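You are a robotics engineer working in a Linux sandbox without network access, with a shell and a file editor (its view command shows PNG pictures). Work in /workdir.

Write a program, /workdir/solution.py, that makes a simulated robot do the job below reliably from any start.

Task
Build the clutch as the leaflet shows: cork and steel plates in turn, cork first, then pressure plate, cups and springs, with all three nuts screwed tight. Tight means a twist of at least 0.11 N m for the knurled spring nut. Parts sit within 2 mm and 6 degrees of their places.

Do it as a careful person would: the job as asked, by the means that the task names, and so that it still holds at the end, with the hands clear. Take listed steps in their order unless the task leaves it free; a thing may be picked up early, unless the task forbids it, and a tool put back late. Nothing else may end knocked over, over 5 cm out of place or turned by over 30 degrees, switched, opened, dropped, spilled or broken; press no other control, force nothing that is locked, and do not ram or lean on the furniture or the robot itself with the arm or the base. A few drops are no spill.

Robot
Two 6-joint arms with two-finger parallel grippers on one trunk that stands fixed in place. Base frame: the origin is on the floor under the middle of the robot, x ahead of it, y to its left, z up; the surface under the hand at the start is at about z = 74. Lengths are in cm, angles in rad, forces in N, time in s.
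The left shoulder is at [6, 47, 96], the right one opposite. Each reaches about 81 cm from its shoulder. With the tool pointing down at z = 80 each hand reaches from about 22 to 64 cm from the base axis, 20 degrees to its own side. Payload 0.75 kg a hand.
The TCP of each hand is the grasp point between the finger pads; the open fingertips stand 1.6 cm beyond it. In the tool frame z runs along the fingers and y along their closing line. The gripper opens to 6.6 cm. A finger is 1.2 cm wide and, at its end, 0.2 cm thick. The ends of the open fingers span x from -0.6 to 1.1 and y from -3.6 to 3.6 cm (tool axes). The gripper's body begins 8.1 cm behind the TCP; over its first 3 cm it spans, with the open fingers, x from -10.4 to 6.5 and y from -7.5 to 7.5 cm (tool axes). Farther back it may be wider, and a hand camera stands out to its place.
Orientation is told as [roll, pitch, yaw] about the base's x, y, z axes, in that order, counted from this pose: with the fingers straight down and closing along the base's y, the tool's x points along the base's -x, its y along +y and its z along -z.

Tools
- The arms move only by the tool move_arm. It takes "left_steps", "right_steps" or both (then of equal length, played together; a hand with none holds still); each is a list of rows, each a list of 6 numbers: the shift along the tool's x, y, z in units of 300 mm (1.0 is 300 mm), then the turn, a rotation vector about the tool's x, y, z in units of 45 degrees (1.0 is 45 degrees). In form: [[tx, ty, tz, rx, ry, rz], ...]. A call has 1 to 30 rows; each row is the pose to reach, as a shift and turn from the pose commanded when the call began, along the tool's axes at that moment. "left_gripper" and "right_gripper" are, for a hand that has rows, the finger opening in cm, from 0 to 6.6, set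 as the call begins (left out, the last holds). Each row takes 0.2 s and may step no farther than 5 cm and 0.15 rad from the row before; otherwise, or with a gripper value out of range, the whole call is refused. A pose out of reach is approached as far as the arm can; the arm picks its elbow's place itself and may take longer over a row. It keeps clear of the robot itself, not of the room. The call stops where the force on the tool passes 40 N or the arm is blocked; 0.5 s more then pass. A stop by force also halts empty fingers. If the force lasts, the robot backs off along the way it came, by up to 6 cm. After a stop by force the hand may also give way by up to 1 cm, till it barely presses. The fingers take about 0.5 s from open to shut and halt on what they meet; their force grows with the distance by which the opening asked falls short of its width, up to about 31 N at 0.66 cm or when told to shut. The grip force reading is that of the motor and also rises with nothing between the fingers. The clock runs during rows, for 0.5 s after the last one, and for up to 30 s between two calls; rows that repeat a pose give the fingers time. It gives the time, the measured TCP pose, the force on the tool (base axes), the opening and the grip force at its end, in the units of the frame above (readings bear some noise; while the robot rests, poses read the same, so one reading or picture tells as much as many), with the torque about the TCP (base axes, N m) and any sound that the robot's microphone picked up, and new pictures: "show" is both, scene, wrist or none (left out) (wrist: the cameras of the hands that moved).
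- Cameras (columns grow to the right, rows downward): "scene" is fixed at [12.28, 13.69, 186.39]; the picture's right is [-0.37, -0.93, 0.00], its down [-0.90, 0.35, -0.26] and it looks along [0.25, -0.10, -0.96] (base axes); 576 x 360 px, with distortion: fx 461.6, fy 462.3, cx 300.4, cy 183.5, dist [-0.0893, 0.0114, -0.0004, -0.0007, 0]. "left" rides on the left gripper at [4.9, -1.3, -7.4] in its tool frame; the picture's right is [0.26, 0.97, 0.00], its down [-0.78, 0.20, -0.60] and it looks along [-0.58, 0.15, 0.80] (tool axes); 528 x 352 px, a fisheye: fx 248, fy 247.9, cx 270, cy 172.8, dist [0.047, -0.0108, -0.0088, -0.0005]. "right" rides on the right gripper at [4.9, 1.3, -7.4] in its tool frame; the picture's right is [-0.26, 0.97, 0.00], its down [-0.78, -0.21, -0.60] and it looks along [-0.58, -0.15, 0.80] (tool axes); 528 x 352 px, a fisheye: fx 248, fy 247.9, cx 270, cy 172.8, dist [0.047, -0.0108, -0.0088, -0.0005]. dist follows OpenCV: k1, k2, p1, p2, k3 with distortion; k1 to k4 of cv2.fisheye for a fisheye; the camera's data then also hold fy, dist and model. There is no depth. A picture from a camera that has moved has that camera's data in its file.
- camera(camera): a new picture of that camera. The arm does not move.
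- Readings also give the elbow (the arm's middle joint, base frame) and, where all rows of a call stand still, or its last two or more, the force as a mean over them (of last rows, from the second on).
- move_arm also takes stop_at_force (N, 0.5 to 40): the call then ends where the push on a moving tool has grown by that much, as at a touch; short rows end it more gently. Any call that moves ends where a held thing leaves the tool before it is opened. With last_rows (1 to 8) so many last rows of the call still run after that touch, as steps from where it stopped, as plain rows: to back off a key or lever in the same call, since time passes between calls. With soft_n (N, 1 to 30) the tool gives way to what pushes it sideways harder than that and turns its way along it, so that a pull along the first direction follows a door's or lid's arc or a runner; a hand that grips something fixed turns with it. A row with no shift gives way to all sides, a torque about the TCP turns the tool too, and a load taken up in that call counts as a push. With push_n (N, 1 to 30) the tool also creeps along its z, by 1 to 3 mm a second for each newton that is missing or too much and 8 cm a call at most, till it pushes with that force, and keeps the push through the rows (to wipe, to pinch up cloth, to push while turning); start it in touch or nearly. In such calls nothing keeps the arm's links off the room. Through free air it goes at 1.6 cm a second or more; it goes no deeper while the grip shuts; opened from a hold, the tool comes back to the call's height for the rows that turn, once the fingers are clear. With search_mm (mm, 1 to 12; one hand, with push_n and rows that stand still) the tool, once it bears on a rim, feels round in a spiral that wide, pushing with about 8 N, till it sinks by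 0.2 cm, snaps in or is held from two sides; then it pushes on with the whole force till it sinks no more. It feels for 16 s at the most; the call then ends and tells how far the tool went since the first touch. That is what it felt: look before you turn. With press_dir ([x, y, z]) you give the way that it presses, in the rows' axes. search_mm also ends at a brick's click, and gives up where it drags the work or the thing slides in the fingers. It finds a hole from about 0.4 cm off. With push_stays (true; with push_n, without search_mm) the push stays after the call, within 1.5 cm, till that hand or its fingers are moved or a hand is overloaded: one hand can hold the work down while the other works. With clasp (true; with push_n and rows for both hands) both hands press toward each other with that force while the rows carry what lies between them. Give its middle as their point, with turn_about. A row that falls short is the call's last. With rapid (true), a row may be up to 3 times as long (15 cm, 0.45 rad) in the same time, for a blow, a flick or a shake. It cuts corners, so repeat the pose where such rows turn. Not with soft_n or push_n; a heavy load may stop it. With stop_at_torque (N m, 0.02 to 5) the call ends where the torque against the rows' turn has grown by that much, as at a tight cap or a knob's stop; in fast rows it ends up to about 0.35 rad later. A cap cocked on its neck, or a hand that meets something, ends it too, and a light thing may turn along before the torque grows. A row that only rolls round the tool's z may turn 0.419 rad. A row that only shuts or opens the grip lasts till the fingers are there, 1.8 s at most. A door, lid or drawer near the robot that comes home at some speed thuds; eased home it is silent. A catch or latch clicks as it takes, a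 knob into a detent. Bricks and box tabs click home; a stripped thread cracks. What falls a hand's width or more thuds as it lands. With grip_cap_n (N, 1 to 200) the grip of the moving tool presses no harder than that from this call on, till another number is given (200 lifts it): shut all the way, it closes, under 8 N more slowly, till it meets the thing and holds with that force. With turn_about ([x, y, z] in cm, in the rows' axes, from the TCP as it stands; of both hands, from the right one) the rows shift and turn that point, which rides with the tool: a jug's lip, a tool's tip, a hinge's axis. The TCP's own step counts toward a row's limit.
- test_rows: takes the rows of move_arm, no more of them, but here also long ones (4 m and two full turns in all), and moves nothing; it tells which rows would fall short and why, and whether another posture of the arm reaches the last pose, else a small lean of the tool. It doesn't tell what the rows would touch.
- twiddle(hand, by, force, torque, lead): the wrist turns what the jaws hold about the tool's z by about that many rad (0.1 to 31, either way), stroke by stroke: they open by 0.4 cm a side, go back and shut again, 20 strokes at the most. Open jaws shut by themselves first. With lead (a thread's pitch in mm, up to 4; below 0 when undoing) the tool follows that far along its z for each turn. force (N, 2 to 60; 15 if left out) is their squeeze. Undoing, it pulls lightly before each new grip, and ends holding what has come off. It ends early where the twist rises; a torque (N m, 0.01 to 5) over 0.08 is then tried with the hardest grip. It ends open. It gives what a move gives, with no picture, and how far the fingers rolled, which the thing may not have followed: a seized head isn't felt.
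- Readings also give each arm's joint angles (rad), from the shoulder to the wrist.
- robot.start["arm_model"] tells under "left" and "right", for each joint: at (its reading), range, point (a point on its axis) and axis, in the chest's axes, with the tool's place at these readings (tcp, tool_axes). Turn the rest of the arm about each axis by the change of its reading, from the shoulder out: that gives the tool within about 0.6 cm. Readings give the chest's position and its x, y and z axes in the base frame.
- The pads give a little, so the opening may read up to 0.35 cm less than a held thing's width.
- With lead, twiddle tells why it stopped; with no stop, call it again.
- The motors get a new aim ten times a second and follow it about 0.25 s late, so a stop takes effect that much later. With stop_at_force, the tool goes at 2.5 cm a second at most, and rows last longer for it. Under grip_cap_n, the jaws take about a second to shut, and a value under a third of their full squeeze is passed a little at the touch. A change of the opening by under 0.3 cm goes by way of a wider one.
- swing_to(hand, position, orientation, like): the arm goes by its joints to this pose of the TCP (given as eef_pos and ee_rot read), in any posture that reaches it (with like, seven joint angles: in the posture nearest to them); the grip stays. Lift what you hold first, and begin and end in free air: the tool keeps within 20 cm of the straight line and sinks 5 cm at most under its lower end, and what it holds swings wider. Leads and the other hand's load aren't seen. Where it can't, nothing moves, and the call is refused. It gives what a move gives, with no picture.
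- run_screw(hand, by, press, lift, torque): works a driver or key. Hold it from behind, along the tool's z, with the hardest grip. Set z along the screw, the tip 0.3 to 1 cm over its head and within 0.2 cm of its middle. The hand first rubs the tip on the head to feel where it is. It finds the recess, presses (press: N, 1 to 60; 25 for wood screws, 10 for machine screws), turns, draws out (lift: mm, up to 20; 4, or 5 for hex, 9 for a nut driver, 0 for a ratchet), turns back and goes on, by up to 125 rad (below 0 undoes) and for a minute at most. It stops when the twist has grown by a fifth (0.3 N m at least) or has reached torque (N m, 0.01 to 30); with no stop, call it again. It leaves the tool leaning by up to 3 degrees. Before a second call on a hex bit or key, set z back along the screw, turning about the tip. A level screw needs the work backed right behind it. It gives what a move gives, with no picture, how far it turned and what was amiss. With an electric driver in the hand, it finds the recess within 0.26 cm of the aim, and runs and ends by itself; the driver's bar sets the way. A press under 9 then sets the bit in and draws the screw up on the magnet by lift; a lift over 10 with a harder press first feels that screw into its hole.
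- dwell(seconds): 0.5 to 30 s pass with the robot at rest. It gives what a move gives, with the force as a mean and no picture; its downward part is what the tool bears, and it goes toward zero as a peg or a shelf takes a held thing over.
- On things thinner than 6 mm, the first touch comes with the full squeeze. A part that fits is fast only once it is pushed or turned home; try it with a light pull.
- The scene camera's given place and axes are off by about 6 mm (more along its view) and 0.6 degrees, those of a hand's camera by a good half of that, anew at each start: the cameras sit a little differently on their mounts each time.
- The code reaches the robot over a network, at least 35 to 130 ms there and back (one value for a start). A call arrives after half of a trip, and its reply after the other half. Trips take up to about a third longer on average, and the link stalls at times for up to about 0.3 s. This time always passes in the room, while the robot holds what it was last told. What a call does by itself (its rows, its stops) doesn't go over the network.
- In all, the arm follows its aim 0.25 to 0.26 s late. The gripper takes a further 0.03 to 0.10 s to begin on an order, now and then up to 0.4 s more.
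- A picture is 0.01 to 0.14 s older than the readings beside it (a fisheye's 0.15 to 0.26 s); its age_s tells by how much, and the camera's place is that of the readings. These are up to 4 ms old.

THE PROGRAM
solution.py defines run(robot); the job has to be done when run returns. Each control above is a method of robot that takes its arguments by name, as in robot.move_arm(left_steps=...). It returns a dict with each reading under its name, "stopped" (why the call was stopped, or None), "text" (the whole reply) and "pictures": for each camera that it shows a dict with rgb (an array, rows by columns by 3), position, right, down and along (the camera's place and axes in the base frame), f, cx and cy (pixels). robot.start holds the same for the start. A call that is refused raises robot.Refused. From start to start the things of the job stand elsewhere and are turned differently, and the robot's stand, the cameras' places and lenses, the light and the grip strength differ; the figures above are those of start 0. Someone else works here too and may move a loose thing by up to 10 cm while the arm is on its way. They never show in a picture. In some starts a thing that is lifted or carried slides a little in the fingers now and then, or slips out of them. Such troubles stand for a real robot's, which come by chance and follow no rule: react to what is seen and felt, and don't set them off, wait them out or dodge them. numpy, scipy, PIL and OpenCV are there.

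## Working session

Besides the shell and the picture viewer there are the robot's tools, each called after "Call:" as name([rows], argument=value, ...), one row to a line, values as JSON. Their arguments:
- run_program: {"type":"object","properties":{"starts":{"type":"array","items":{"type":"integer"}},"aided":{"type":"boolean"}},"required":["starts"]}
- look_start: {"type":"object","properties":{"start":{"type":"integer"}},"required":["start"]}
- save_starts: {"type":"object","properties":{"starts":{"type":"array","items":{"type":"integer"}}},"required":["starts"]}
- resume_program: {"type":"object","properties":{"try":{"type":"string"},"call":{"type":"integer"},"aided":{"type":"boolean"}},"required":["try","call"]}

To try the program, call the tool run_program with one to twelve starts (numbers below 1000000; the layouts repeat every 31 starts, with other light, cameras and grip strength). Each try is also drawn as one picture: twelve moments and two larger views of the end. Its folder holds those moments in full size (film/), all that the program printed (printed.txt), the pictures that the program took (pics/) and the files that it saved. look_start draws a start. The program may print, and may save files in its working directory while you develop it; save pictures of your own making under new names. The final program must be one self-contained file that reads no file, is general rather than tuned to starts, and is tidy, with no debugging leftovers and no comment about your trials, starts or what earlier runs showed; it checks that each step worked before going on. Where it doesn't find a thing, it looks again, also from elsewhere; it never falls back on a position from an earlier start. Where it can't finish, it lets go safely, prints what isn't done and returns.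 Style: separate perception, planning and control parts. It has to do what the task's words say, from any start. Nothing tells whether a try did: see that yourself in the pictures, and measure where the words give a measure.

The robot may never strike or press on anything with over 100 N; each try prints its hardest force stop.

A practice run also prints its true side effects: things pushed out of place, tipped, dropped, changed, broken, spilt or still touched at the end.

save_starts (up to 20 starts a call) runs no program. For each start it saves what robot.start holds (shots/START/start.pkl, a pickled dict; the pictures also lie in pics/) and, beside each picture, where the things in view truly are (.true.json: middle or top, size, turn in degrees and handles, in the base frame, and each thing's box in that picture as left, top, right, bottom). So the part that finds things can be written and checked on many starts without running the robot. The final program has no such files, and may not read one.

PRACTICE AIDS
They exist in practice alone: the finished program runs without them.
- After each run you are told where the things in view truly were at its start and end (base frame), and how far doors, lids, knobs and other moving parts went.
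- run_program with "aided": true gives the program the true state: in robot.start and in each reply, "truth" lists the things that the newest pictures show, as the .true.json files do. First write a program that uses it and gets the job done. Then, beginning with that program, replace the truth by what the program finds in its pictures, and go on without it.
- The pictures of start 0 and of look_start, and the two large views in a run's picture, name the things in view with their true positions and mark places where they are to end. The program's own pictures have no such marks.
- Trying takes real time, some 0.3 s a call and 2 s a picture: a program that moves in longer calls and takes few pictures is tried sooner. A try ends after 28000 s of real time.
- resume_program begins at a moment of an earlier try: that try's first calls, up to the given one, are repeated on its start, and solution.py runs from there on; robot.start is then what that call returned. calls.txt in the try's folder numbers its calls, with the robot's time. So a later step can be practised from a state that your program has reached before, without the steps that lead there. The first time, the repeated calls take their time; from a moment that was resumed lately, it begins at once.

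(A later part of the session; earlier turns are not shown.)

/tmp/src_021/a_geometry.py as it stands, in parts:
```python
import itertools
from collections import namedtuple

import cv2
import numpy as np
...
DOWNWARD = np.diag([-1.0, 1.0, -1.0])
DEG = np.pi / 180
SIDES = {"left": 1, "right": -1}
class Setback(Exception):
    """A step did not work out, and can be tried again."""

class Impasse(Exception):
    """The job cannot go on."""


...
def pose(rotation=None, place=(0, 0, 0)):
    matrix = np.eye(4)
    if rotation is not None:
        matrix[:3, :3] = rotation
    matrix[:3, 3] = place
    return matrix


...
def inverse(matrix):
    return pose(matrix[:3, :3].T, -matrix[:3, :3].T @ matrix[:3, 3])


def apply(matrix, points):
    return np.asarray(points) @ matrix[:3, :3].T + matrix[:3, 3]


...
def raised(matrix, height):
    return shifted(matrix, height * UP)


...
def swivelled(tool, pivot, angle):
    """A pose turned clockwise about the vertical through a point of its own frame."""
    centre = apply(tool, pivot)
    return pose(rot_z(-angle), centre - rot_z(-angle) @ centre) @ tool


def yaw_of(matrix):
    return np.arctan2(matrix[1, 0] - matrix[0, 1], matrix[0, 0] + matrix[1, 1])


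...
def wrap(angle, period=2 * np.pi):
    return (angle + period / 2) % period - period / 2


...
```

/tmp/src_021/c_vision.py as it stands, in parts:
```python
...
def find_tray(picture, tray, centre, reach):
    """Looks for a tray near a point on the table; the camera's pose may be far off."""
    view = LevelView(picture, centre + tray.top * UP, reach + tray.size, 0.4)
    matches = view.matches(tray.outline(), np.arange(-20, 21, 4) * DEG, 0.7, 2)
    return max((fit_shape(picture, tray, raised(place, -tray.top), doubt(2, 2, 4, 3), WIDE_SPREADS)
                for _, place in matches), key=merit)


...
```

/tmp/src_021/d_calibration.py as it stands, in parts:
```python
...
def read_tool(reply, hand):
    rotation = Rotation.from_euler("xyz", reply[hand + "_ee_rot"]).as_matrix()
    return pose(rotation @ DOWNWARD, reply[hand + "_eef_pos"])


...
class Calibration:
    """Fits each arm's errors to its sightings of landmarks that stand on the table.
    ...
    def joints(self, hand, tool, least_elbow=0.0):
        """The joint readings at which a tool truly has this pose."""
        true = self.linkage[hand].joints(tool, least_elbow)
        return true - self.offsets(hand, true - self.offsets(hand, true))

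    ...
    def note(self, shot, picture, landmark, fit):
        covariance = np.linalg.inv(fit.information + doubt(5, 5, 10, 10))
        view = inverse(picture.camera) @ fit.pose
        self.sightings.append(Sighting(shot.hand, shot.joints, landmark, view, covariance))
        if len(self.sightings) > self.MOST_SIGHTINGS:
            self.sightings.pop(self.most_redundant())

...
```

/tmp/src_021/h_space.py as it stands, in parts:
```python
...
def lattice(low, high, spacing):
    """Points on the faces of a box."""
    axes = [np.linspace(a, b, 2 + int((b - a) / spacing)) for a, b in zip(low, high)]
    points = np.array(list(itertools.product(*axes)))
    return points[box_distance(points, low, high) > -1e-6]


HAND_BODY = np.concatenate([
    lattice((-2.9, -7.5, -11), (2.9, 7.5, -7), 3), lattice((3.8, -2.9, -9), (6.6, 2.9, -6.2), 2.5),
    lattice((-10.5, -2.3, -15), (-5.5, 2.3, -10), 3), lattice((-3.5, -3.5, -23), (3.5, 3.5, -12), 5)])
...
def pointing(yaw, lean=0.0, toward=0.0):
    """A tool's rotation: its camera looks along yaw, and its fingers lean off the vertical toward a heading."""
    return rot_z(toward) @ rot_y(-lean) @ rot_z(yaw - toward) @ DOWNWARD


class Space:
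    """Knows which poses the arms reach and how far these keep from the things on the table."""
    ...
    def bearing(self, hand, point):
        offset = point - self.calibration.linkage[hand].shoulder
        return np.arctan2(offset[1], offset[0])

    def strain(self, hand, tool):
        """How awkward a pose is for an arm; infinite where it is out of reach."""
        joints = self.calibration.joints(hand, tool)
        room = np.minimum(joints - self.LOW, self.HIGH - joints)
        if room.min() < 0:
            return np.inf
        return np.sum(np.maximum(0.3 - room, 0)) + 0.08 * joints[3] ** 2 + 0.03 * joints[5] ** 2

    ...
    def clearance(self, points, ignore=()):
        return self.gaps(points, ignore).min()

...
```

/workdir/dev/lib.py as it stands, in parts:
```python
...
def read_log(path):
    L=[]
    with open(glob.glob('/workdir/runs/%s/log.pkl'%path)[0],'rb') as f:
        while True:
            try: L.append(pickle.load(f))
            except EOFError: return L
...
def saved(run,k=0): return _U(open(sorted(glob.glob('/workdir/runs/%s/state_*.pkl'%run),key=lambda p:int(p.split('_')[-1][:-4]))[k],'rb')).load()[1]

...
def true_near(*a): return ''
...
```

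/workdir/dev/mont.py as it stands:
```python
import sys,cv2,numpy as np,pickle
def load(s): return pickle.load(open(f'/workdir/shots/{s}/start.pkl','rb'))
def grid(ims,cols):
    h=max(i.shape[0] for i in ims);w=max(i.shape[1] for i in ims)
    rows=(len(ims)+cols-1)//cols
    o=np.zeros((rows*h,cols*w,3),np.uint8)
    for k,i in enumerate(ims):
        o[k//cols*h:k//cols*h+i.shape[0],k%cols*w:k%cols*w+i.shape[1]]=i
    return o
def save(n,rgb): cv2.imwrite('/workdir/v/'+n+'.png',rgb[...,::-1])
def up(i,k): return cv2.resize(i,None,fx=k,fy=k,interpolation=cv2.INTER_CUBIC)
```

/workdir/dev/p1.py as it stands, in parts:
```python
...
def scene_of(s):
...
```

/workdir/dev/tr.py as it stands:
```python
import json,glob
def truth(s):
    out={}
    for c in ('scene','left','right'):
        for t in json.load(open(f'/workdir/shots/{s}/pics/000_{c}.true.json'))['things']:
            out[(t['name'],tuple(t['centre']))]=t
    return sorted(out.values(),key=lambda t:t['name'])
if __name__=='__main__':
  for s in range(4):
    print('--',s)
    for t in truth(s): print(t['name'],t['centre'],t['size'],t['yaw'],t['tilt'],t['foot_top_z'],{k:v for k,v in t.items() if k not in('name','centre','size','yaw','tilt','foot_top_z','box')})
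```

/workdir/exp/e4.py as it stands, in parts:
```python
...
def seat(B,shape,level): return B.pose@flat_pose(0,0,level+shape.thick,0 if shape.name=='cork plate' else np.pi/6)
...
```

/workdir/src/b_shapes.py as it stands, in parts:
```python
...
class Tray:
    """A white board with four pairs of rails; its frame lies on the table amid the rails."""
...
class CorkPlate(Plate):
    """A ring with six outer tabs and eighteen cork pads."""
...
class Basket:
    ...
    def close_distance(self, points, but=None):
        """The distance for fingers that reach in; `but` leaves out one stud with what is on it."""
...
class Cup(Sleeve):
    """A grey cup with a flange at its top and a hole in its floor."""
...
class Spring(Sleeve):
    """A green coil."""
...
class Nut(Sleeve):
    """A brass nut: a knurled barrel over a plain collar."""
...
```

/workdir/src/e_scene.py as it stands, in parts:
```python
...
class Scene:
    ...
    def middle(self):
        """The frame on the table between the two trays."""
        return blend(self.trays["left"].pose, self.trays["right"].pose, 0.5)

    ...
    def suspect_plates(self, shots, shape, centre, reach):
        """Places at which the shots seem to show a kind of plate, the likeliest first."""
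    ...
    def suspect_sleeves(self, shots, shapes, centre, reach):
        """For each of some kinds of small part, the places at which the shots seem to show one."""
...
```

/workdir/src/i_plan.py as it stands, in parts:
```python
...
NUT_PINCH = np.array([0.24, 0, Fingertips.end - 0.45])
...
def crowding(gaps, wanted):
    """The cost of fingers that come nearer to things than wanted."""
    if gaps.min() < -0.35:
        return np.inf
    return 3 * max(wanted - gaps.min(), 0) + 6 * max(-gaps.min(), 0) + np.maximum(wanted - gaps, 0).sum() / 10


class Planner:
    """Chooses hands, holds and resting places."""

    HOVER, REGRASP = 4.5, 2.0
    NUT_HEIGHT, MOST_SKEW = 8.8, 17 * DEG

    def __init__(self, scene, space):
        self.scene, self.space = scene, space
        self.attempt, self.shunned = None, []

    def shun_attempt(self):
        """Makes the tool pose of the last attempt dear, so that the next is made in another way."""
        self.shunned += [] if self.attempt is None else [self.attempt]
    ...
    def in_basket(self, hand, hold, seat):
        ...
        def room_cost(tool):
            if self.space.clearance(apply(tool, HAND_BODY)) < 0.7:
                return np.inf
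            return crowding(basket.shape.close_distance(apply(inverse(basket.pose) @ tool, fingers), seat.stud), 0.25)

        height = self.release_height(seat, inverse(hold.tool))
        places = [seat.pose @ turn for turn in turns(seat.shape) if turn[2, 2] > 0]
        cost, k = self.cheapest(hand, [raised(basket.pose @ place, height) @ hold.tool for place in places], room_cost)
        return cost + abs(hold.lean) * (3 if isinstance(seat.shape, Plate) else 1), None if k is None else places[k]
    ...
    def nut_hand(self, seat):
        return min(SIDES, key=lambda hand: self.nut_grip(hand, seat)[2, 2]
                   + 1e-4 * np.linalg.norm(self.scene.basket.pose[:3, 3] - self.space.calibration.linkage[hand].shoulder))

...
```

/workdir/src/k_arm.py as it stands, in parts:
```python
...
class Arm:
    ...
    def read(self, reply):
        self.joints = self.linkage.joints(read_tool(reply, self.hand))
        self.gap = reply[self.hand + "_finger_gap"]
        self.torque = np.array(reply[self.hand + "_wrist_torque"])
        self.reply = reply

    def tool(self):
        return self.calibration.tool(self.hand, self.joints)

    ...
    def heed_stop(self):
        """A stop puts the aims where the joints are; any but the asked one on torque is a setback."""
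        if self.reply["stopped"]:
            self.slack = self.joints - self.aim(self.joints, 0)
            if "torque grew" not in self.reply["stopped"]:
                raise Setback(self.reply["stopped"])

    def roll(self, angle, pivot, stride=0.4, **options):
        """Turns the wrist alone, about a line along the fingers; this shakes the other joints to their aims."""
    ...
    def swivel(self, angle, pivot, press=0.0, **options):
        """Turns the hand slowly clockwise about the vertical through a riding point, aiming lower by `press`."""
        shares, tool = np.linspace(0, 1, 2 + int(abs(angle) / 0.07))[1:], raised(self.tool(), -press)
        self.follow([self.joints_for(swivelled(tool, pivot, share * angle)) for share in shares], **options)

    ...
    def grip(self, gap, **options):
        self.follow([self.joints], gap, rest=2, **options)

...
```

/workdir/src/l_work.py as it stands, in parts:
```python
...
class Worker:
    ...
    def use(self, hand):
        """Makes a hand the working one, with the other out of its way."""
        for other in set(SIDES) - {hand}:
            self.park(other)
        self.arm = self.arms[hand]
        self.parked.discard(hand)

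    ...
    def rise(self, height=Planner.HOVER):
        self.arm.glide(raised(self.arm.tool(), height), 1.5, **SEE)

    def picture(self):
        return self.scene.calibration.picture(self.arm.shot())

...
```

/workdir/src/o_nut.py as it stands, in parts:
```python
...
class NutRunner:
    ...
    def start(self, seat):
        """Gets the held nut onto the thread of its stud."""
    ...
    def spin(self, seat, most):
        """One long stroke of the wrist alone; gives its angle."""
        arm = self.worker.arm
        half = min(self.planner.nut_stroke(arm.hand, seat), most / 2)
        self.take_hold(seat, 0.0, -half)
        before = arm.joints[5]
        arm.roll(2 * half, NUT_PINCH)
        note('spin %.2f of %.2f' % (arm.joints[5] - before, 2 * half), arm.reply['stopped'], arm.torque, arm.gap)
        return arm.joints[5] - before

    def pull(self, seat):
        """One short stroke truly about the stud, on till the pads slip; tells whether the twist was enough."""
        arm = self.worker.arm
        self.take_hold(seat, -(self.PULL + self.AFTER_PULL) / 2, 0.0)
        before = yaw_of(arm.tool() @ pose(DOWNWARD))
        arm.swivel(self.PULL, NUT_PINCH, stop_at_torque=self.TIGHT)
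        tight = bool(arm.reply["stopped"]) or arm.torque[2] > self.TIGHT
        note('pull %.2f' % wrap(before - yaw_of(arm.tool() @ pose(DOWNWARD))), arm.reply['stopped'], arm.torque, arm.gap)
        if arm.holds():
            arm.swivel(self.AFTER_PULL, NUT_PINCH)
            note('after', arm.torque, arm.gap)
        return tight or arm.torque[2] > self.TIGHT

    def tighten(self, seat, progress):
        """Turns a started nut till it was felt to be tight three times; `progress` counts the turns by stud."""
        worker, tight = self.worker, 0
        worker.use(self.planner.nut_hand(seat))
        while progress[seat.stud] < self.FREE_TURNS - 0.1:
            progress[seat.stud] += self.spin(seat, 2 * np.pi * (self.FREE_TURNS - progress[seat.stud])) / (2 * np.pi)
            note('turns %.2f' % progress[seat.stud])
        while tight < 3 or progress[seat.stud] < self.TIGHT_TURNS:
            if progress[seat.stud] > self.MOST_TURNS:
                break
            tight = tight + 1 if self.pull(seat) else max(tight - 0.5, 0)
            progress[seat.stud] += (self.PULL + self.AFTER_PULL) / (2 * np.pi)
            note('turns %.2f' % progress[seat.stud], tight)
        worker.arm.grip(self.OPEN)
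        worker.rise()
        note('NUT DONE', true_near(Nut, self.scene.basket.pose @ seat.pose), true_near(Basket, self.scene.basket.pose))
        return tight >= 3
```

```bash
cd /workdir; cat > dev/ed.py <<'E'
def sub(f,a,b):
    f='/workdir/src/'+f; s=open(f).read(); assert s.count(a)==1,(f,a,s.count(a)); open(f,'w').write(s.replace(a,b))
def between(f,a,b,new):
    f='/workdir/src/'+f; s=open(f).read(); assert s.count(a)==1,(f,a,s.count(a)); i=s.index(a); j=s.index(b,i) if b else len(s); open(f,'w').write(s[:i]+new+s[j:])
E
cd dev; python3 - <<'E'
from ed import *
sub('a_geometry.py','''class Impasse(Exception):''','''class Slip(Setback):
    """What the fingers held has left them."""


class Impasse(Exception):''')
sub('k_arm.py','''            if "torque grew" not in self.reply["stopped"]:
                raise Setback(self.reply["stopped"])''','''            if "left the tool" in self.reply["stopped"]:
                raise Slip("a part slipped out of the fingers")
            if "torque grew" not in self.reply["stopped"]:
                raise Setback(self.reply["stopped"])''')
sub('a_geometry.py','from collections import namedtuple\n','from collections import namedtuple\nfrom contextlib import suppress\n')
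f='o_nut.py'
sub(f,"        arm.roll(2 * half, NUT_PINCH)\n","        with suppress(Slip):\n            arm.roll(2 * half, NUT_PINCH)\n")
between(f,"        before = yaw_of(arm.tool() @ pose(DOWNWARD))",None,'''        before = yaw_of(arm.tool() @ pose(DOWNWARD))
        tight = False
        with suppress(Slip):
            arm.swivel(self.PULL, NUT_PINCH, stop_at_torque=self.TIGHT)
            tight = bool(arm.reply["stopped"]) or arm.torque[2] > self.TIGHT
            note('pull %.2f' % wrap(before - yaw_of(arm.tool() @ pose(DOWNWARD))), bool(arm.reply['stopped']), arm.torque, arm.gap)
            arm.swivel(self.AFTER_PULL, NUT_PINCH)
            tight = tight or arm.torque[2] > self.TIGHT
            note('after', arm.torque, arm.gap)
        return tight

    def tighten(self, seat, progress):
        """Turns a started nut till it was felt to be tight three times; `progress` counts the turns by stud."""
        worker, stud, tight = self.worker, seat.stud, 0
        worker.use(self.planner.nut_hand(seat))
        try:
            while progress[stud] < self.FREE_TURNS - 0.1:
                progress[stud] += self.spin(seat, 2 * np.pi * (self.FREE_TURNS - progress[stud])) / (2 * np.pi)
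                note('turns %.2f' % progress[stud])
            while progress[stud] < (self.TIGHT_TURNS if tight >= 3 else self.MOST_TURNS):
                tight = tight + 1 if self.pull(seat) else max(tight - 0.5, 0)
                progress[stud] += (self.PULL + self.AFTER_PULL) / (2 * np.pi)
                note('turns %.2f' % progress[stud], tight)
        finally:
            worker.arm.grip(self.OPEN)
            worker.rise()
        note('NUT DONE', true_near(Nut, self.scene.basket.pose @ seat.pose), true_near(Basket, self.scene.basket.pose))
        if tight < 3:
            raise Impasse("a nut was not felt to be tight")


''')
f='i_plan.py'
sub(f,"NUT_HEIGHT, MOST_SKEW = 8.8, 17 * DEG","NUT_HEIGHT, MOST_SKEW, FIRST_TURN = 8.8, 17 * DEG, 0.8")
sub(f,'''            if self.space.clearance(apply(tool, HAND_BODY)) < 0.7:
                return np.inf
            return crowding(basket.shape.close_distance(apply(inverse(basket.pose) @ tool, fingers), seat.stud), 0.25)
''','''            if self.space.clearance(apply(tool, HAND_BODY)) < 0.7:
                return np.inf
            cost = crowding(basket.shape.close_distance(apply(inverse(basket.pose) @ tool, fingers), seat.stud), 0.25)
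            if isinstance(seat.shape, Nut):
                cost += self.space.strain(hand, raised(swivelled(tool, hold.pinch, self.FIRST_TURN), 1))
            return cost
''')
E
cat m_survey.py 2>/dev/null; cat ../src/m_survey.py; cat p1.py
```

```text
# --------------------------------------------------------------------------
# Control: looking the table over
# --------------------------------------------------------------------------

class Surveyor:
    """Finds the things on the table."""

    # Targets ahead of the table's middle and toward the hand's own side, distances, and turns of the wrist.
    TRAY_VIEWS = [(0, 29, 36, 0.0), (-12, 38, 30, -0.7), (0, 29, 28, -1.6), (0, 29, 28, 1.6)]
    TABLE_VIEWS = [(12, 42, 28, 0.7), (15, 22, 28, 0.0), (14, 4, 28, -0.5), (0, 10, 28, 0.0),
                   (-13, 2, 28, 0.5), (-15, 20, 28, 0.0)]
    EDGE_VIEWS = [(x, y, 22, spin) for x, spin in ((-17, 0.9), (17, -0.9)) for y in (42, 28, 14, 2)[::-x // 17]]

    def __init__(self, worker):
        self.worker, self.scene = worker, worker.scene

    def views(self, hand, views, offset=(0, 0)):
        """Looks at places on the table one after the other, and yields the shots."""
        side = SIDES[hand]
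        for x, y, distance, spin in views:
            target = apply(self.scene.middle(), (x + offset[0], side * (y + offset[1]), 1))
            if self.worker.look(target, distance, side * spin, hands=[hand]):
                yield self.worker.arm.shot()

    def find_tray(self, hand):
        if self.scene.spot_tray(self.worker.arms[hand].shot()):
            return
        for x, y in itertools.product((42, 52), (0, -14, 14)):
            if self.worker.look((x, 10 + 32 * SIDES[hand] + y, TABLE), 38, hands=[hand]):
                if self.scene.spot_tray(self.worker.arm.shot()):
                    return
        raise Setback("the %s tray was not found" % hand)

    def find_basket(self):
        for offset, hand in itertools.product(((0, 0), (-8, 0), (4, 8)), SIDES):
            for _ in self.views(hand, [(0, 0, 34, 0.0)], offset):
                if self.scene.spot_basket(self.worker.picture(), self.scene.middle()[:3, 3], 18):
                    return
        raise Setback("the basket was not found")

    def find_leaflet(self):
        for x, hand in itertools.product((-12, -18), SIDES):
            tool = self.scene.middle() @ pose(pointing(0, 15 * DEG), (x, 10 * SIDES[hand], 28))
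            if np.isfinite(self.worker.space.strain(hand, tool)):
                self.worker.use(hand)
                self.worker.go(tool, **SEE)
                if self.scene.spot_leaflet(self.worker.picture()):
                    return

    def survey(self):
        """Calibrates both arms while they look the table over, and gives their shots."""
        scene, shots = self.scene, []
        for hand in SIDES:
            self.find_tray(hand)
        scene.leaflet = Thing(Leaflet(), scene.middle() @ flat_pose(15, 0, 0))
        for hand in SIDES:
            for views in (self.TRAY_VIEWS, self.TABLE_VIEWS):
                for shot in self.views(hand, views):
                    scene.calibrate(shot)
                    shots.append(shot)
                if not scene.basket:
                    self.find_basket()
                    self.find_leaflet()
        scene.calibration.solve(3)
        return shots

    def take_stock(self):
        """Finds the furniture of the job, and as many of the parts as lie in plain view."""
        scene, shots = self.scene, self.survey()
        for shape, hand in ((PressurePlate(), "right"), (SteelPlate(), "right"), (CorkPlate(), "left")):
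            own = [shot for shot in shots if shot.hand == hand][:len(self.TRAY_VIEWS)]
            self.check(shape, scene.suspect_plates(own, shape, scene.trays[hand].pose[:3, 3], 14)[:5])
        shapes = [Cup(), Nut(), Spring()]
        for shape, suspects in zip(shapes, scene.suspect_sleeves(shots, shapes, scene.middle()[:3, 3], 54)):
            self.check(shape, suspects)

    def check(self, shape, suspects):
        """Takes a close look at places that seem to show a part, as long as one of its kind is missing."""
        scene, is_plate = self.scene, isinstance(shape, Plate)
        for score, place in suspects:
            if scene.missing(shape) <= 0 or not scene.is_new(shape, place):
                continue
            note('suspect', shape.name, '%.2f' % score, tell(place))
            if not (is_plate and score > 0.55):
                picture = self.worker.look(place[:3, 3], shape.close_look, slant=0 if is_plate else 0.45)
                place = scene.identify(picture, shape, place) if picture else None
            if place is not None and scene.is_new(shape, place):
                scene.parts.append(Thing(shape, place))

    def check_shots(self, shots, shape, centre, reach, most):
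        """Follows up what some shots seem to show of a kind of part; tells whether one more was found."""
        scene, before = self.scene, self.scene.missing(shape)
        if shots:
            self.check(shape, (scene.suspect_plates(shots, shape, centre, reach) if isinstance(shape, Plate)
                               else scene.suspect_sleeves(shots, [shape], centre, reach)[0])[:most])
        return scene.missing(shape) < before

    def follow_lead(self, lead):
        """Looks for a part round the place where it was last seen."""
        shots, centre = [], np.array([*lead.pose[:2, 3], TABLE + Tray.top])
        for spin, distance in ((0, 26), (1.4, 26), (-1.4, 32)):
            if self.worker.look(centre, distance, spin, 0.25):
                shots.append(self.worker.arm.shot())
                if self.check_shots(shots, lead.shape, centre, distance - 11, 1 + len(shots)):
                    return True
        return False

    def follow_leads(self):
        while self.scene.leads:
            self.follow_lead(self.scene.leads.pop())

    def search(self, shape):
        """Looks the whole table over for a kind of part, from new places each time."""
        for offset, views in (((0, 0), self.EDGE_VIEWS), ((2, -3), self.TRAY_VIEWS + self.TABLE_VIEWS),
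                              ((-3, 5), self.EDGE_VIEWS + self.TRAY_VIEWS)):
            for hand in SIDES:
                centre = apply(self.scene.middle(), (0, 24 * SIDES[hand], 0))
                if self.check_shots(list(self.views(hand, views, offset)), shape, centre, 32, 5):
                    return True
        return False


from lib import *
from tr import truth
import time
def scene_of(s):
    S=pickle.load(open('/workdir/shots/%d/start.pkl'%s,'rb'));sc=Scene(S);T=truth(s);cal=sc.calibration
    for h in SIDES:
        assert sc.spot_tray(Shot(h,cal.linkage[h].joints(read_tool(S,h)),S[h+'_finger_gap'],S['pictures'][h]))
    C=np.array([t['centre'] for t in T if t['name']=='cork plate']).mean(0);tl=sc.trays['left'].pose
    d=np.r_[C[:2]-tl[:2,3],0]
    for t in sc.trays.values(): t.pose=shifted(t.pose,d)
    for h in SIDES: cal.errors[h][:9]*=0
    sc.leaflet=Thing(Leaflet(),sc.middle()@flat_pose(18.5,0,0))
    for t in T:
        if 'basket' in t['name']: sc.basket=Thing(Basket(),flat_pose(*t['centre'][:2],TABLE,t['yaw']*DEG));continue
        sh=KIND[t['name']]();z=t['foot_top_z']
        if isinstance(sh,Plate): P=flat_pose(*t['centre'][:2],(z[0]+sh.thick if t['tilt']<3 else t['centre'][2]-.4),(t['yaw']+{CorkPlate:0,SteelPlate:30,PressurePlate:-30}[type(sh)])*DEG)
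        elif t['tilt']>45: P=flat_pose(*t['centre'][:2],sc.support(np.array(t['centre'])),t['yaw']*DEG)@sh.rests()[2]
        else: P=flat_pose(*t['centre'])
        sc.parts.append(Thing(sh,P))
    return sc
def sim(s):
    sc=scene_of(s);pl=Planner(sc,Space(sc));out=[];t0=time.process_time()
    for seat in seats(Basket()):
        o=''
        for k in range(6):
            known=of_kind(sc.parts,seat.shape)
            if not known: break
            free=[p for p in known if not sc.lying_on(p)]
            if not free:
                lid=sc.lying_on(known[0])[0];m=pl.aside(lid);o+='A(%.1f)'%m.cost
                if m.hand is None: sc.parts.remove(known[0]);break
                lid.pose=m.place;continue
            plan,part=min([(pl.to_seat(p,seat),p) for p in free],key=lambda o:o[0].cost)
            if plan.move.hand is None: o+='NONE%s'%part.pose[:3,3].round(0);sc.parts.remove(part);break
            o+='%s%s%.0f:%.1f'%('~' if is_lying(part.pose) else '',plan.move.hand[0],plan.move.hold.lean/DEG,plan.cost)
            if plan.last: sc.parts.remove(part);break
            o+='>' if plan.move.place[2,3]>76.4 or isinstance(seat.shape,Sleeve) else '_>';part.pose=plan.move.place
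        sc.basket.shape.mounted.append(Thing(seat.shape,seat.pose))
        if isinstance(seat.shape,Nut):
            h=pl.nut_hand(seat);o+=' [%s %.0f/%.0f %.1f]'%(h[0],180-lean_of(pl.nut_grip(h,seat))/DEG,180-lean_of(pl.nut_grip(h,seat,.65))/DEG,pl.nut_stroke(h,seat))
        out.append(seat.shape.name.split()[0 if isinstance(seat.shape,Plate) else -1][:2]+' '+o)
    print(s,sc.basket.pose[:2,3],'cpu %.0f'%(time.process_time()-t0),' | '.join(out),flush=True)
if __name__=='__main__':
    for s in sys.argv[1:]: sim(int(s))
```

```bash
cd /workdir; for d in runs/020* runs/021*; do echo $d $(stat -c '%w' $d/log.pkl | cut -c12-19) $(stat -c '%y' $d/log.pkl | cut -c12-19) $(grep -h END $d/notes.txt); done; free -m; cd dev; python3 - <<'E'
from lib import *
import resource,time
print(resource.getrusage(0).ru_maxrss/1e3)
sc,shots=saved('020_start0')[:2]
print(resource.getrusage(0).ru_maxrss/1e3)
t=time.time()
sc.suspect_sleeves(shots,[Cup(),Nut(),Spring()],sc.middle()[:3,3],54)
print(resource.getrusage(0).ru_maxrss/1e3,time.time()-t)
sc.suspect_plates(shots[:4],CorkPlate(),sc.trays['left'].pose[:3,3],14)
print(resource.getrusage(0).ru_maxrss/1e3,time.time()-t)
find_tray(sc.calibration.picture(shots[0]),Tray(1),np.array([48,42,74.]),22)
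print(resource.getrusage(0).ru_maxrss/1e3,time.time()-t)
E
```

```text
runs/020_start0 21:24:52 21:27:34
runs/020_start17 21:24:20 21:27:23
runs/020_start21 21:24:54 21:27:41
runs/020_start27 21:24:50 21:27:25
runs/020_start30 21:24:19 21:27:09
runs/020_start5 21:24:21 21:27:14
runs/020_start7 21:24:21 21:27:27
runs/020_start9 21:24:53 21:27:28
runs/021_start11 21:56:55 22:07:30 [146] END sim 396 real 634 cpu 90
runs/021_start24 21:57:36 22:16:11 [326] END sim 689 real 1115 cpu 130
runs/021_start26 21:57:36 22:48:10 [690] END sim 1291 real 3034 cpu 153
runs/021_start28 21:56:56 22:03:24 [98] END sim 262 real 387 cpu 50
runs/021_start4 21:56:56 23:04:26 [997] END sim 1741 real 4050 cpu 153
runs/021_start8 21:56:56 22:47:10 [824] END sim 1367 real 3014 cpu 156
               total        used        free      shared  buff/cache   available
Mem:            3987         274        3808          13          55        3712
Swap:              0           0           0
82.156
99.692
234.956 5.316197395324707
234.956 7.172922849655151
234.956 7.521735191345215
```

```bash
cd /workdir/dev; cat p3.py; python3 - <<'E'
from ed import *
between('h_space.py','HAND_BODY = ','def finger_points','''HAND_BODY = np.concatenate([
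    lattice((-2.9, -7.5, -11), (2.9, 7.5, -8), 3), lattice((-2.9, -3.4, -7.5), (2.9, 3.4, -5.2), 3),
    lattice((3.8, -2.9, -9), (6.6, 2.9, -6.2), 2.5),
    lattice((-10.5, -2.3, -15), (-5.5, 2.3, -10), 3), lattice((-3.5, -3.5, -23), (3.5, 3.5, -12), 5)])


''')
E
python3 p3.py 7,66,9.4 7,69.2,-8.7 23,63.8,14.7 5,47,17.8; python3 - <<'E'
from tr import truth
import numpy as np
for s in range(31):
    T=truth(s);B=[t for t in T if 'basket' in t['name']]
    o=[]
    for t in T:
        c=np.array(t['centre']);r=min(np.hypot(c[0]-6,c[1]-47),np.hypot(c[0]-6,c[1]+47))
        if 'plate' not in t['name'] and (r>66 or t['tilt']>20 or c[0]<33): o.append('%s%s(%.0f,%.0f|%.0f)'%('~' if t['tilt']>20 else '',t['name'].split()[-1],c[0],c[1],r))
    print(s,len(T),B and B[0]['centre'][:2],' '.join(o))
E
```

```text
from p1 import *
def why(s,x,y):
    sc=scene_of(s);sp=Space(sc);pl=Planner(sc,sp);part=min(sc.parts,key=lambda p:np.hypot(p.pose[0,3]-x,p.pose[1,3]-y))
    print(s,part.shape.name,tell(part.pose),'basket',tell(sc.basket.pose),'in basket',apply(inverse(sc.basket.pose),part.pose[:3,3]),'leaf',apply(inverse(sc.leaflet.pose),part.pose[:3,3]))
    for h in SIDES:
        for hold in holds(part.shape):
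            R=[]
            for t in turns(part.shape):
                tool=part.pose@t@hold.tool
                if np.isfinite(pl.reach_cost(h,tool)):
                    P=apply(tool,HAND_BODY);g=sp.gaps(P,[part]);R.append((g.min(),sp.gaps(apply(tool,finger_points(hold.width+ROOM)),[part]).min(),*HAND_BODY[g.argmin()],*P[g.argmin()]))
            if R: print('  ',h,'%.0f'%(hold.lean/DEG),len(R),np.array(max(R,key=lambda r:min(r[0]-.7,r[1]+.35))))
for a in sys.argv[1:]: why(*map(int,a.split(',')))
0 16 [50.5, 8.6] spring(32,21|37) ~nut(59,-7|66) cup(27,26|30) cup(32,3|51) cup(29,15|40)
1 16 [51.7, 13.0] spring(33,14|43) nut(31,-17|39)
2 16 [42.3, 9.1] spring(26,36|22) nut(28,-11|42) cup(27,5|47) cup(27,22|33)
3 16 [52.0, 2.9] spring(31,9|46) spring(31,-13|43) nut(32,-2|52) cup(32,20|38) cup(33,5|50)
4 16 [47.0, 24.1] nut(31,23|35) cup(32,28|32)
5 16 [44.9, 9.3] spring(26,37|22) spring(28,13|41) ~cup(47,18|50) cup(28,2|49)
6 16 [46.5, 19.0] ~spring(52,31|49) spring(28,2|50) cup(32,13|43)
7 16 [52.8, 13.7] spring(71,24|69) spring(69,-9|74) ~nut(43,-1|59) cup(66,9|71)
8 16 [52.8, 3.3] spring(30,29|30) nut(30,-9|45) cup(32,16|40)
9 16 [51.2, 24.5] spring(31,53|26) ~spring(43,14|50) cup(32,57|28) cup(31,31|30)
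10 16 [47.6, -10.2] spring(28,-15|39) nut(32,-18|39) cup(30,-4|49) cup(26,0|51)
11 16 [46.8, 19.3] spring(29,31|28) spring(32,18|39) nut(29,24|32)
12 16 [47.3, 18.4] spring(32,20|37) spring(33,3|52) nut(28,-0|51)
13 16 [42.3, 9.2] spring(29,20|36) cup(27,3|49)
14 16 [58.6, 13.5] spring(56,-3|66)
15 16 [44.4, 4.0] spring(32,6|48) cup(28,36|24) cup(31,12|43)
16 16 [51.5, 14.0] spring(64,6|70) cup(32,54|27)
17 16 [55.4, -0.5] basket(55,-0|68) ~cup(43,7|54) cup(67,9|72)
18 16 [51.5, 24.0] spring(30,28|31) cup(31,38|27) cup(32,44|26)
19 16 [45.3, -1.1] spring(57,-2|68) nut(29,-8|45) cup(28,13|40)
20 16 [38.0, 4.2] spring(30,21|36) nut(30,-22|35) cup(31,16|40) cup(59,7|66) cup(59,-3|69)
21 16 [55.0, 28.9] ~nut(67,14|69)
22 16 [38.4, 12.9] nut(65,-12|68)
23 16 [52.6, 15.2] spring(33,34|29) nut(64,15|66) cup(32,-1|53)
24 16 [50.7, 17.8] spring(59,-4|68) nut(61,-8|68) cup(28,19|36)
25 16 [53.8, 24.4] ~spring(56,35|52) spring(32,22|36) spring(32,15|42) nut(30,-8|46) cup(31,40|26) cup(32,31|30)
26 16 [45.9, 20.2] nut(27,11|42) nut(61,-6|68) nut(27,0|52) cup(27,23|32)
27 16 [53.9, 3.5] ~cup(36,18|42) cup(32,0|53) cup(31,-6|48)
28 16 [39.7, 19.8] spring(26,33|25) nut(28,-14|40) cup(29,11|42) cup(29,19|36)
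29 16 [54.9, 3.9] cup(31,7|47) cup(31,-9|46)
30 16 [50.4, 13.2] ~spring(62,27|59) nut(32,-24|35) cup(31,8|46)Traceback (most recent call last):
  File "/workdir/dev/p3.py", line 13, in <module>
    for a in sys.argv[1:]: why(*map(int,a.split(',')))
                           ~~~^^^^^^^^^^^^^^^^^^^^^^^^
ValueError: invalid literal for int() with base 10: '9.4'
```

```bash
cd /workdir/dev; python3 p3.py 7,66,9 7,69,-9 23,64,15 5,47,18 7,71,24 17,67,9 21,67,14 16,64,6
```

```text
7 spring cup [66.   9.4 75. ] yaw 0.0 lean 0.0 basket [52.8 13.7 74. ] yaw 27.0 lean 0.0 in basket [ 9.81 -9.82  1.  ] leaf [-11.03  -4.43   1.  ]
   left 40 3 [-1.75  1.35  6.6  -2.9  -7.6  56.49 14.81 78.67]
   left 48 2 [-2.17  0.6   6.6  -2.9  -9.   55.56 15.74 78.11]
   left 60 2 [-2.43  0.13  2.9  -7.5  -8.   54.83 13.75 78.3 ]
   left -40 2 [ -1.42   0.66  -8.     2.3  -10.    54.74  17.41  79.22]
   left -48 3 [-1.12  0.02 -2.9   7.5  -9.5  54.42 14.46 80.75]
   left -60 2 [-2.95 -0.14 -2.9   7.5  -8.   54.68 14.01 77.78]
7 spring [69.2 -8.7 76.9] yaw 0.0 lean 0.0 basket [52.8 13.7 74. ] yaw 27.0 lean 0.0 in basket [  4.44 -27.4    2.9 ] leaf [ -7.96 -22.55   2.9 ]
   right 60 1 [ -0.34   1.07   6.6   -2.9   -7.6   59.46 -14.31  76.94]
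   right -60 1 [ -0.25   1.11 -10.5   -2.3  -10.    53.94 -10.41  74.25]
23 nut [63.8 14.7 74.8] yaw 0.0 lean 0.0 basket [52.6 15.2 74. ] yaw -86.0 lean 0.0 in basket [ 1.28 11.14  0.8 ] leaf [-5.67 -0.21  0.8 ]
   left 30 5 [-0.78  0.25  2.9  -7.5  -8.   53.85 16.93 81.9 ]
   left 40 6 [-0.01  0.6   2.9  -7.5  -8.   54.49 20.46 80.6 ]
   left 48 4 [ 0.18  0.21  6.6  -2.9  -6.2  58.47 23.4  75.49]
   left 60 4 [-0.56  0.08  6.6  -2.9  -6.2  58.5  23.27 73.44]
   left -30 4 [-0.52 -0.1  -2.9   7.5  -8.   53.59 17.38 81.6 ]
   left -40 6 [ 0.37  0.32 -2.9   7.5  -8.   54.37 20.9  80.22]
   left -48 4 [ -0.69   0.1  -10.5   -2.3  -10.    61.98  30.39  74.69]
   left -60 3 [ -2.55  -0.73 -10.5   -2.3  -10.    58.2   29.    71.45]
5 spring cup [47.   17.8  74.92] yaw 5.0 lean 82.2 basket [44.9  9.3 74. ] yaw -172.0 lean 0.0 in basket [-3.26 -8.13  0.92] leaf [-15.77   8.55   0.92]
   left 48 1 [  0.41  -0.7  -10.5    2.3  -15.    65.77  23.89  80.67]
   left 60 5 [ 2.89 -0.46  2.9  -3.4  -5.2  47.98 16.39 82.68]
   left 75 6 [ 2.26 -0.37  2.9  -3.4  -5.2  46.17 16.24 82.46]
   left 90 7 [ 1.51 -0.38  2.9  -3.4  -5.2  44.49 15.97 81.78]
   left -60 2 [ 1.56 -0.54 -2.9   3.4  -5.2  47.68 14.45 82.27]
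   left -75 4 [ 1.16 -0.6  -2.9   3.4  -5.2  45.83 14.28 81.89]
   left -90 6 [ 1.47 -0.38 -2.9   3.4  -5.2  43.9  15.92 81.7 ]
7 spring [70.7 23.6 75.5] yaw 0.0 lean 0.0 basket [52.8 13.7 74. ] yaw 27.0 lean 0.0 in basket [20.44  0.69  1.5 ] leaf [-6.24  9.73  1.5 ]
   left 30 2 [ 2.63  0.65  6.6  -2.9  -6.2  61.28 25.69 79.9 ]
   left 40 5 [ 2.15  0.62  6.6   2.9  -7.6  59.76 23.67 79.32]
   left 48 3 [ 1.73  0.59  6.6  -2.9  -9.   59.99 17.73 78.76]
   left 60 3 [ 0.84  0.58  6.6  -2.9  -6.2  62.13 18.3  74.84]
   left -30 1 [  2.54   0.67 -10.5    2.3  -10.    55.7   21.3   80.94]
   left -40 4 [  2.49   0.65  -8.     2.3  -10.    57.75  28.42  79.87]
   left -48 3 [  0.59   0.62 -10.5    2.3  -10.    55.08  21.3   76.09]
   left -60 3 [ -1.15   0.3  -10.5   -2.3  -10.    61.59  35.96  72.85]
17 spring cup [66.6  8.6 75. ] yaw 0.0 lean 0.0 basket [55.4 -0.5 74. ] yaw -93.0 lean 0.0 in basket [-9.67 10.71  1.  ] leaf [-5.22  9.88  1.  ]
   left 48 2 [ 0.25  0.31  6.6   2.9  -6.2  61.73 17.57 76.24]
   left 60 1 [-1.32 -0.03  2.9  -7.5  -8.   55.62  3.78 78.3 ]
   left -48 2 [  0.04   0.26 -10.5   -2.3  -10.    57.18  21.27  75.44]
   left -60 1 [ -1.8   -0.01 -10.5   -2.3  -10.    52.53  14.75  72.2 ]
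21 nut [67.2  14.1  74.73] yaw 92.0 lean 90.0 basket [55.  28.9 74. ] yaw -98.0 lean 0.0 in basket [12.96 14.14  0.73] leaf [ -4.93 -15.17   0.73]
   left 40 1 [-2.08 -0.77 -2.9   7.5  -8.   59.08 23.35 71.92]
   left 48 2 [ -1.16  -0.64  -2.9    7.5  -11.    56.83  24.7   77.04]
   left 60 1 [ 0.22 -0.66 -2.9   7.5  -9.5  56.54 22.25 77.69]
   left 75 1 [  0.22  -0.66 -10.5    2.3  -10.    60.67  27.59  80.61]
   left -48 1 [ -0.81  -0.6    2.9   -7.5  -11.    56.64  24.25  77.39]
   left -60 1 [ 0.71 -0.62  2.9  -7.5  -9.5  56.41 21.73 77.95]
   left -75 1 [ 2.3  -0.69  6.6  -2.9  -9.   60.22 22.96 80.48]
   left -90 2 [ 0.6  -0.69 -2.9  -7.5  -8.   55.43 10.84 76.  ]
16 spring [63.7  6.5 75.5] yaw 0.0 lean 0.0 basket [51.5 14.  74. ] yaw -90.0 lean 0.0 in basket [ 7.5 12.2  1.5] leaf [-3.37 -7.91  1.5 ]
   left 40 3 [-1.41  2.    6.6  -2.9  -7.6  54.19 11.91 79.32]
   left 48 2 [-1.62  1.47  6.6  -2.9  -9.   55.25 15.33 78.76]
   left 60 2 [ -1.97   0.54   2.9   -7.5  -11.    51.23  13.1   80.45]
   left -40 3 [ -0.86   1.48  -8.     2.3  -10.    54.9   17.15  79.87]
   left -48 2 [ -1.16   0.57 -10.5    2.3  -10.    53.9   18.88  76.09]
   left -60 2 [-2.3   0.12 -2.9   7.5  -8.   52.38 11.11 78.43]
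```

```bash
cd /workdir/dev; cat ../src/d_calibration.py | sed -n 1,110p; python3 - <<'E'
from p1 import *
sc=scene_of(7);sp=Space(sc);pl=Planner(sc,sp)
print([sc.calibration.linkage[h].shoulder for h in SIDES], sc.calibration.linkage['right'].hand)
p=np.array([69.2,-8.7,77.9])
for lean in (40,44,48,52,56,60):
    b=sp.bearing('right',p);R=pointing(b,lean*DEG,b);T=pose(R,p-R@[.3,0,1.3])
    print(lean,sc.calibration.joints('right',T),sc.calibration.joints('right',raised(T,4.5)),sp.strain('right',T))
E
```

```text
# --------------------------------------------------------------------------
# Perception: how far the hands and their cameras truly are from the readings
# --------------------------------------------------------------------------

Sighting = namedtuple("Sighting", "hand joints landmark view covariance")
Shot = namedtuple("Shot", "hand joints gap data")


def read_tool(reply, hand):
    rotation = Rotation.from_euler("xyz", reply[hand + "_ee_rot"]).as_matrix()
    return pose(rotation @ DOWNWARD, reply[hand + "_eef_pos"])


def read_camera(data):
    rotation = Rotation.from_matrix(np.c_[data["right"], data["down"], data["along"]])
    return pose(rotation.as_matrix(), data["position"])


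def swings(axes, points, frame):
    """The steps of a frame, in its own axes, for turns about some axes through points."""
    return np.c_[np.cross(axes, frame[:3, 3] - points) @ frame[:3, :3], axes @ frame[:3, :3]].T


class Calibration:
    """Fits each arm's errors to its sightings of landmarks that stand on the table.

    An arm has six joint offsets, three sags under its weight and six errors of its camera's mount.
    """

    SAGGING = [1, 2, 4]
    SPREADS = np.r_[[3 * DEG] * 6, [0.5 * DEG] * 3, [0.3] * 3, [0.35 * DEG] * 3]
    JOINT_NOISE = 0.0015
    MOST_SIGHTINGS = 90

    def __init__(self, start):
        self.linkage, self.mount, self.errors, self.prior = {}, {}, {}, {}
        self.sightings = []
        for hand, side in SIDES.items():
            self.linkage[hand] = linkage = Linkage(start["arm_model"][hand], np.array(start["chest position"]))
            self.mount[hand] = inverse(read_tool(start, hand)) @ read_camera(start["pictures"][hand])
            self.errors[hand] = np.zeros(15)
            information = np.diag(self.SPREADS ** -2)
            usual = pose(DOWNWARD, (42, 25 * side, 85))
            tip = swings(*linkage.axes(linkage.joints(usual)), usual)[:3] / 0.7
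            information[:6, :6] += tip.T @ tip
            self.prior[hand] = information, np.zeros(15)

    def offsets(self, hand, joints):
        offsets = self.errors[hand][:6].copy()
        offsets[self.SAGGING] += self.errors[hand][6:9] * self.linkage[hand].levers(joints)
        return offsets

    def tool(self, hand, joints):
        """The true pose of a tool at these joint readings."""
        return self.linkage[hand].forward(joints + self.offsets(hand, joints))

    def lens(self, hand):
        """The camera's pose in its tool's frame."""
        return self.mount[hand] @ step_pose(self.errors[hand][9:])

    def joints(self, hand, tool, least_elbow=0.0):
        """The joint readings at which a tool truly has this pose."""
        true = self.linkage[hand].joints(tool, least_elbow)
        return true - self.offsets(hand, true - self.offsets(hand, true))

    def picture(self, shot):
        """A shot as a picture at its true pose, with the fingers masked out."""
        tool = self.tool(shot.hand, shot.joints)
        picture = Picture(shot.data, tool @ self.lens(shot.hand))
        for hull in Fingertips(shot.gap).hulls():
            picture.hide(apply(tool, hull))
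        return picture

    def learn_mount(self, shot):
        """Finds how the camera sits from the fingertips in its picture."""
        mount = self.mount[shot.hand]
        fit = find_fingertips(Picture(shot.data, mount), np.eye(4), shot.gap)
        if fit.support < 0.5:
            return False
        errors = step_between(mount, inverse(fit.pose) @ mount)
        answer = self.mount_answer(mount, np.eye(4))
        information = answer.T @ fit.information @ answer + np.diag(self.SPREADS[9:] ** -2)
        self.errors[shot.hand][9:] = self.prior[shot.hand][1][9:] = errors
        self.prior[shot.hand][0][9:, 9:] = information
        return True

    @staticmethod
    def mount_answer(camera, seen):
        axes = camera[:3, :3].T
        return np.c_[np.r_[(axes @ seen[:3, :3]).T, np.zeros((3, 3))], swings(axes, camera[:3, 3], seen)]

    def note(self, shot, picture, landmark, fit):
        covariance = np.linalg.inv(fit.information + doubt(5, 5, 10, 10))
        view = inverse(picture.camera) @ fit.pose
        self.sightings.append(Sighting(shot.hand, shot.joints, landmark, view, covariance))
        if len(self.sightings) > self.MOST_SIGHTINGS:
            self.sightings.pop(self.most_redundant())

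    def most_redundant(self):
        joints = np.array([sighting.joints for sighting in self.sightings])
        same = np.array([[a.landmark is b.landmark and a.hand == b.hand for a in self.sightings]
                         for b in self.sightings])
        distance = np.linalg.norm(joints[:, None] - joints[None], axis=2)
        return int(np.argmin(np.where(np.triu(same, 1), distance, np.inf).min(axis=1)))

    def linearised(self, sighting):
        """A sighting's miss, its weight, and how it answers the arm's errors and the landmark's place."""
        hand, joints, linkage = sighting.hand, sighting.joints, self.linkage[sighting.hand]
        true = joints + self.offsets(hand, joints)
        camera = linkage.forward(true) @ self.lens(hand)
[array([ 6.  , 46.98, 96.02]), array([  6.  , -47.02,  96.02])] 19.973257120459845
40 [ 0.55  1.54  0.11 -0.    0.79  0.  ] [ 0.55  1.48  0.08 -0.    0.88  0.  ] inf
44 [ 0.55  1.42  0.39 -0.    0.56  0.  ] [ 0.55  1.34  0.4  -0.    0.63 -0.  ] inf
48 [ 0.55  1.37  0.54 -0.    0.4   0.  ] [ 0.55  1.28  0.55 -0.    0.47  0.  ] inf
52 [ 0.55  1.34  0.64 -0.    0.26 -0.  ] [ 0.55  1.25  0.66 -0.    0.33 -0.  ] inf
56 [0.55 1.32 0.71 0.   0.13 0.  ] [0.55 1.23 0.74 0.   0.19 0.  ] inf
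60 [ 0.55  1.32  0.77 -0.    0.    0.  ] [ 0.55  1.22  0.81 -0.    0.07 -0.  ] inf
```

```bash
cd /workdir/dev; python3 - <<'E'
from lib import *
S=pickle.load(open('/workdir/shots/0/start.pkl','rb'))
m=S['arm_model']['left'];print({k:np.array(v).round(3).tolist() for k,v in m.items()})
cal=Calibration(S);print(cal.linkage['left'].joints(read_tool(S,'left')).round(3),S['left_joint angles'],cal.linkage['right'].joints(read_tool(S,'right')).round(3),S['right_joint angles'])
L=read_log('021_start8')
print(L[700][2]['text'])
Q=np.array([np.r_[cal.linkage['left'].joints(read_tool(r,'left')),r['left_joint angles']] for n,k,r in L if isinstance(r,dict)])
for a,b in zip(range(6),(6,7,9,10,11,12)): print(a,Q[:,a].min(),Q[:,a].max(),np.polyfit(Q[:,a],Q[:,b],1))
print(Q[100],Q[300])
E
```

```text
Traceback (most recent call last):
  File "<stdin>", line 3, in <module>
numpy._core._exceptions._UFuncOutputCastingError: Cannot cast ufunc 'multiply' output from dtype('float64') to dtype('bool') with casting rule 'same_kind'
```

```bash
cd /workdir/dev; python3 - <<'E'
from lib import *
S=pickle.load(open('/workdir/shots/0/start.pkl','rb'))
m=S['arm_model']['left'];print(m)
cal=Calibration(S);print(cal.linkage['left'].joints(read_tool(S,'left')).round(3),S['left_joint angles'],cal.linkage['right'].joints(read_tool(S,'right')).round(3),S['right_joint angles'])
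L=read_log('021_start8')
print(L[700][2]['text'])
Q=np.array([np.r_[cal.linkage['left'].joints(read_tool(r,'left')),r['left_joint angles']] for n,k,r in L if isinstance(r,dict)])
for a,b in zip(range(6),(6,7,9,10,11,12)): print(a,Q[:,a].min(),Q[:,a].max(),np.polyfit(Q[:,a],Q[:,b],1))
print(Q[100],Q[300])
E
```

```text
{'at': [0.91351, 0.33318, 0.0, 1.21178, 0.00052, 1.62001, 0.90879], 'range': [[-3.05433, 3.05433], [-1.81514, 1.22173], [0.0, 0.0], [0.03491, 3.10669], [-3.05433, 3.05433], [-1.8326, 2.19911], [-3.05433, 3.05433]], 'point': [[6.0, 47.0, -4.8], [6.0, 47.0, 0.0], [6.0, 47.0, 0.0], [15.43, 34.78, 26.4], [27.65, 18.95, 26.92], [33.76, 11.04, 27.17], [33.61, 11.23, 16.7]], 'axis': [[0.0, 0.0, -1.0], [0.7916, 0.611, 0.0], [0.0, 0.0, 0.0], [0.7916, 0.611, 0.0], [-0.6108, 0.7913, -0.0258], [0.7916, 0.611, -0.0005], [0.0147, -0.0183, 0.9997]], 'slides': [False, False, False, False, False, False, False], 'tcp': [33.47, 11.4, 7.21], 'tool_axes': [[-0.9999, 0.0038, 0.014], [0.0041, 0.9998, 0.0182], [-0.0139, 0.0183, -0.9997]]}
[-0.91  0.53  1.02 -0.    1.62 -0.91] [0.913, 0.333, 0.0, 1.211, 0.0, 1.62, 0.909] [0.88 0.36 1.19 0.   1.61 0.88] [0.883, 0.168, 0.0, 1.382, 0.002, 1.609, 0.878]
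time: 1180.7
left_eef_pos: [51.74, 6.09, 83.09]
left_ee_rot: [-0.087, 0.141, 1.873]
left_contact_force: [-0.9, 1.3, -0.1]
left_mean force: [-0.61, 0.66, -0.36]
left_wrist_torque: [-0.03, -0.04, 0.01]
left_finger_gap: 2.6
left_finger_force: 0.0
left_joint angles: [0.73, 0.995, 0.0, 0.73, -0.002, 1.251, 2.608]
left_elbow: [27.15, 27.92, 107.37]
right_eef_pos: [31.33, -49.17, 100.24]
right_ee_rot: [0.059, 0.002, 0.007]
right_contact_force: [0.4, 0.1, 1.1]
right_mean force: [0.09, -0.27, 0.07]
right_wrist_torque: [-0.02, 0.02, -0.03]
right_finger_gap: 2.56
right_finger_force: 0.0
right_joint angles: [-0.131, -0.319, 0.0, 2.096, 0.059, 1.375, -0.15]
right_elbow: [2.46, -46.82, 126.15]
left joints allow a turn about the tool's z of: [5.585, -0.349]
chest position: [0.01, -0.02, 95.99]
chest axes: [[1.0, 0.0, 0.0], [0.0, 1.0, 0.0], [0.0, 0.0, 1.0]]
0 -1.073408495681393 0.1299143095267418 [-1.  0.]
1 -0.11628259429579868 1.2870627685515657 [ 1.  -0.2]
2 0.15990650663514888 2.15291696538447 [1.  0.2]
3 -0.7414766783265314 0.36945291732561153 [-1.  0.]
4 0.5637002585634217 1.7223600461272701 [1. 0.]
5 -2.6178992556856686 2.5032549538198428 [-1. -0.]
[ 0.12 -0.12  1.91 -0.    1.38  0.1  -0.12 -0.31  0.    2.1   0.    1.38 -0.1 ] [-0.86  0.98  1.11 -0.54  0.75  1.06  0.86  0.78  0.    1.3   0.54  0.75 -1.06]
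```

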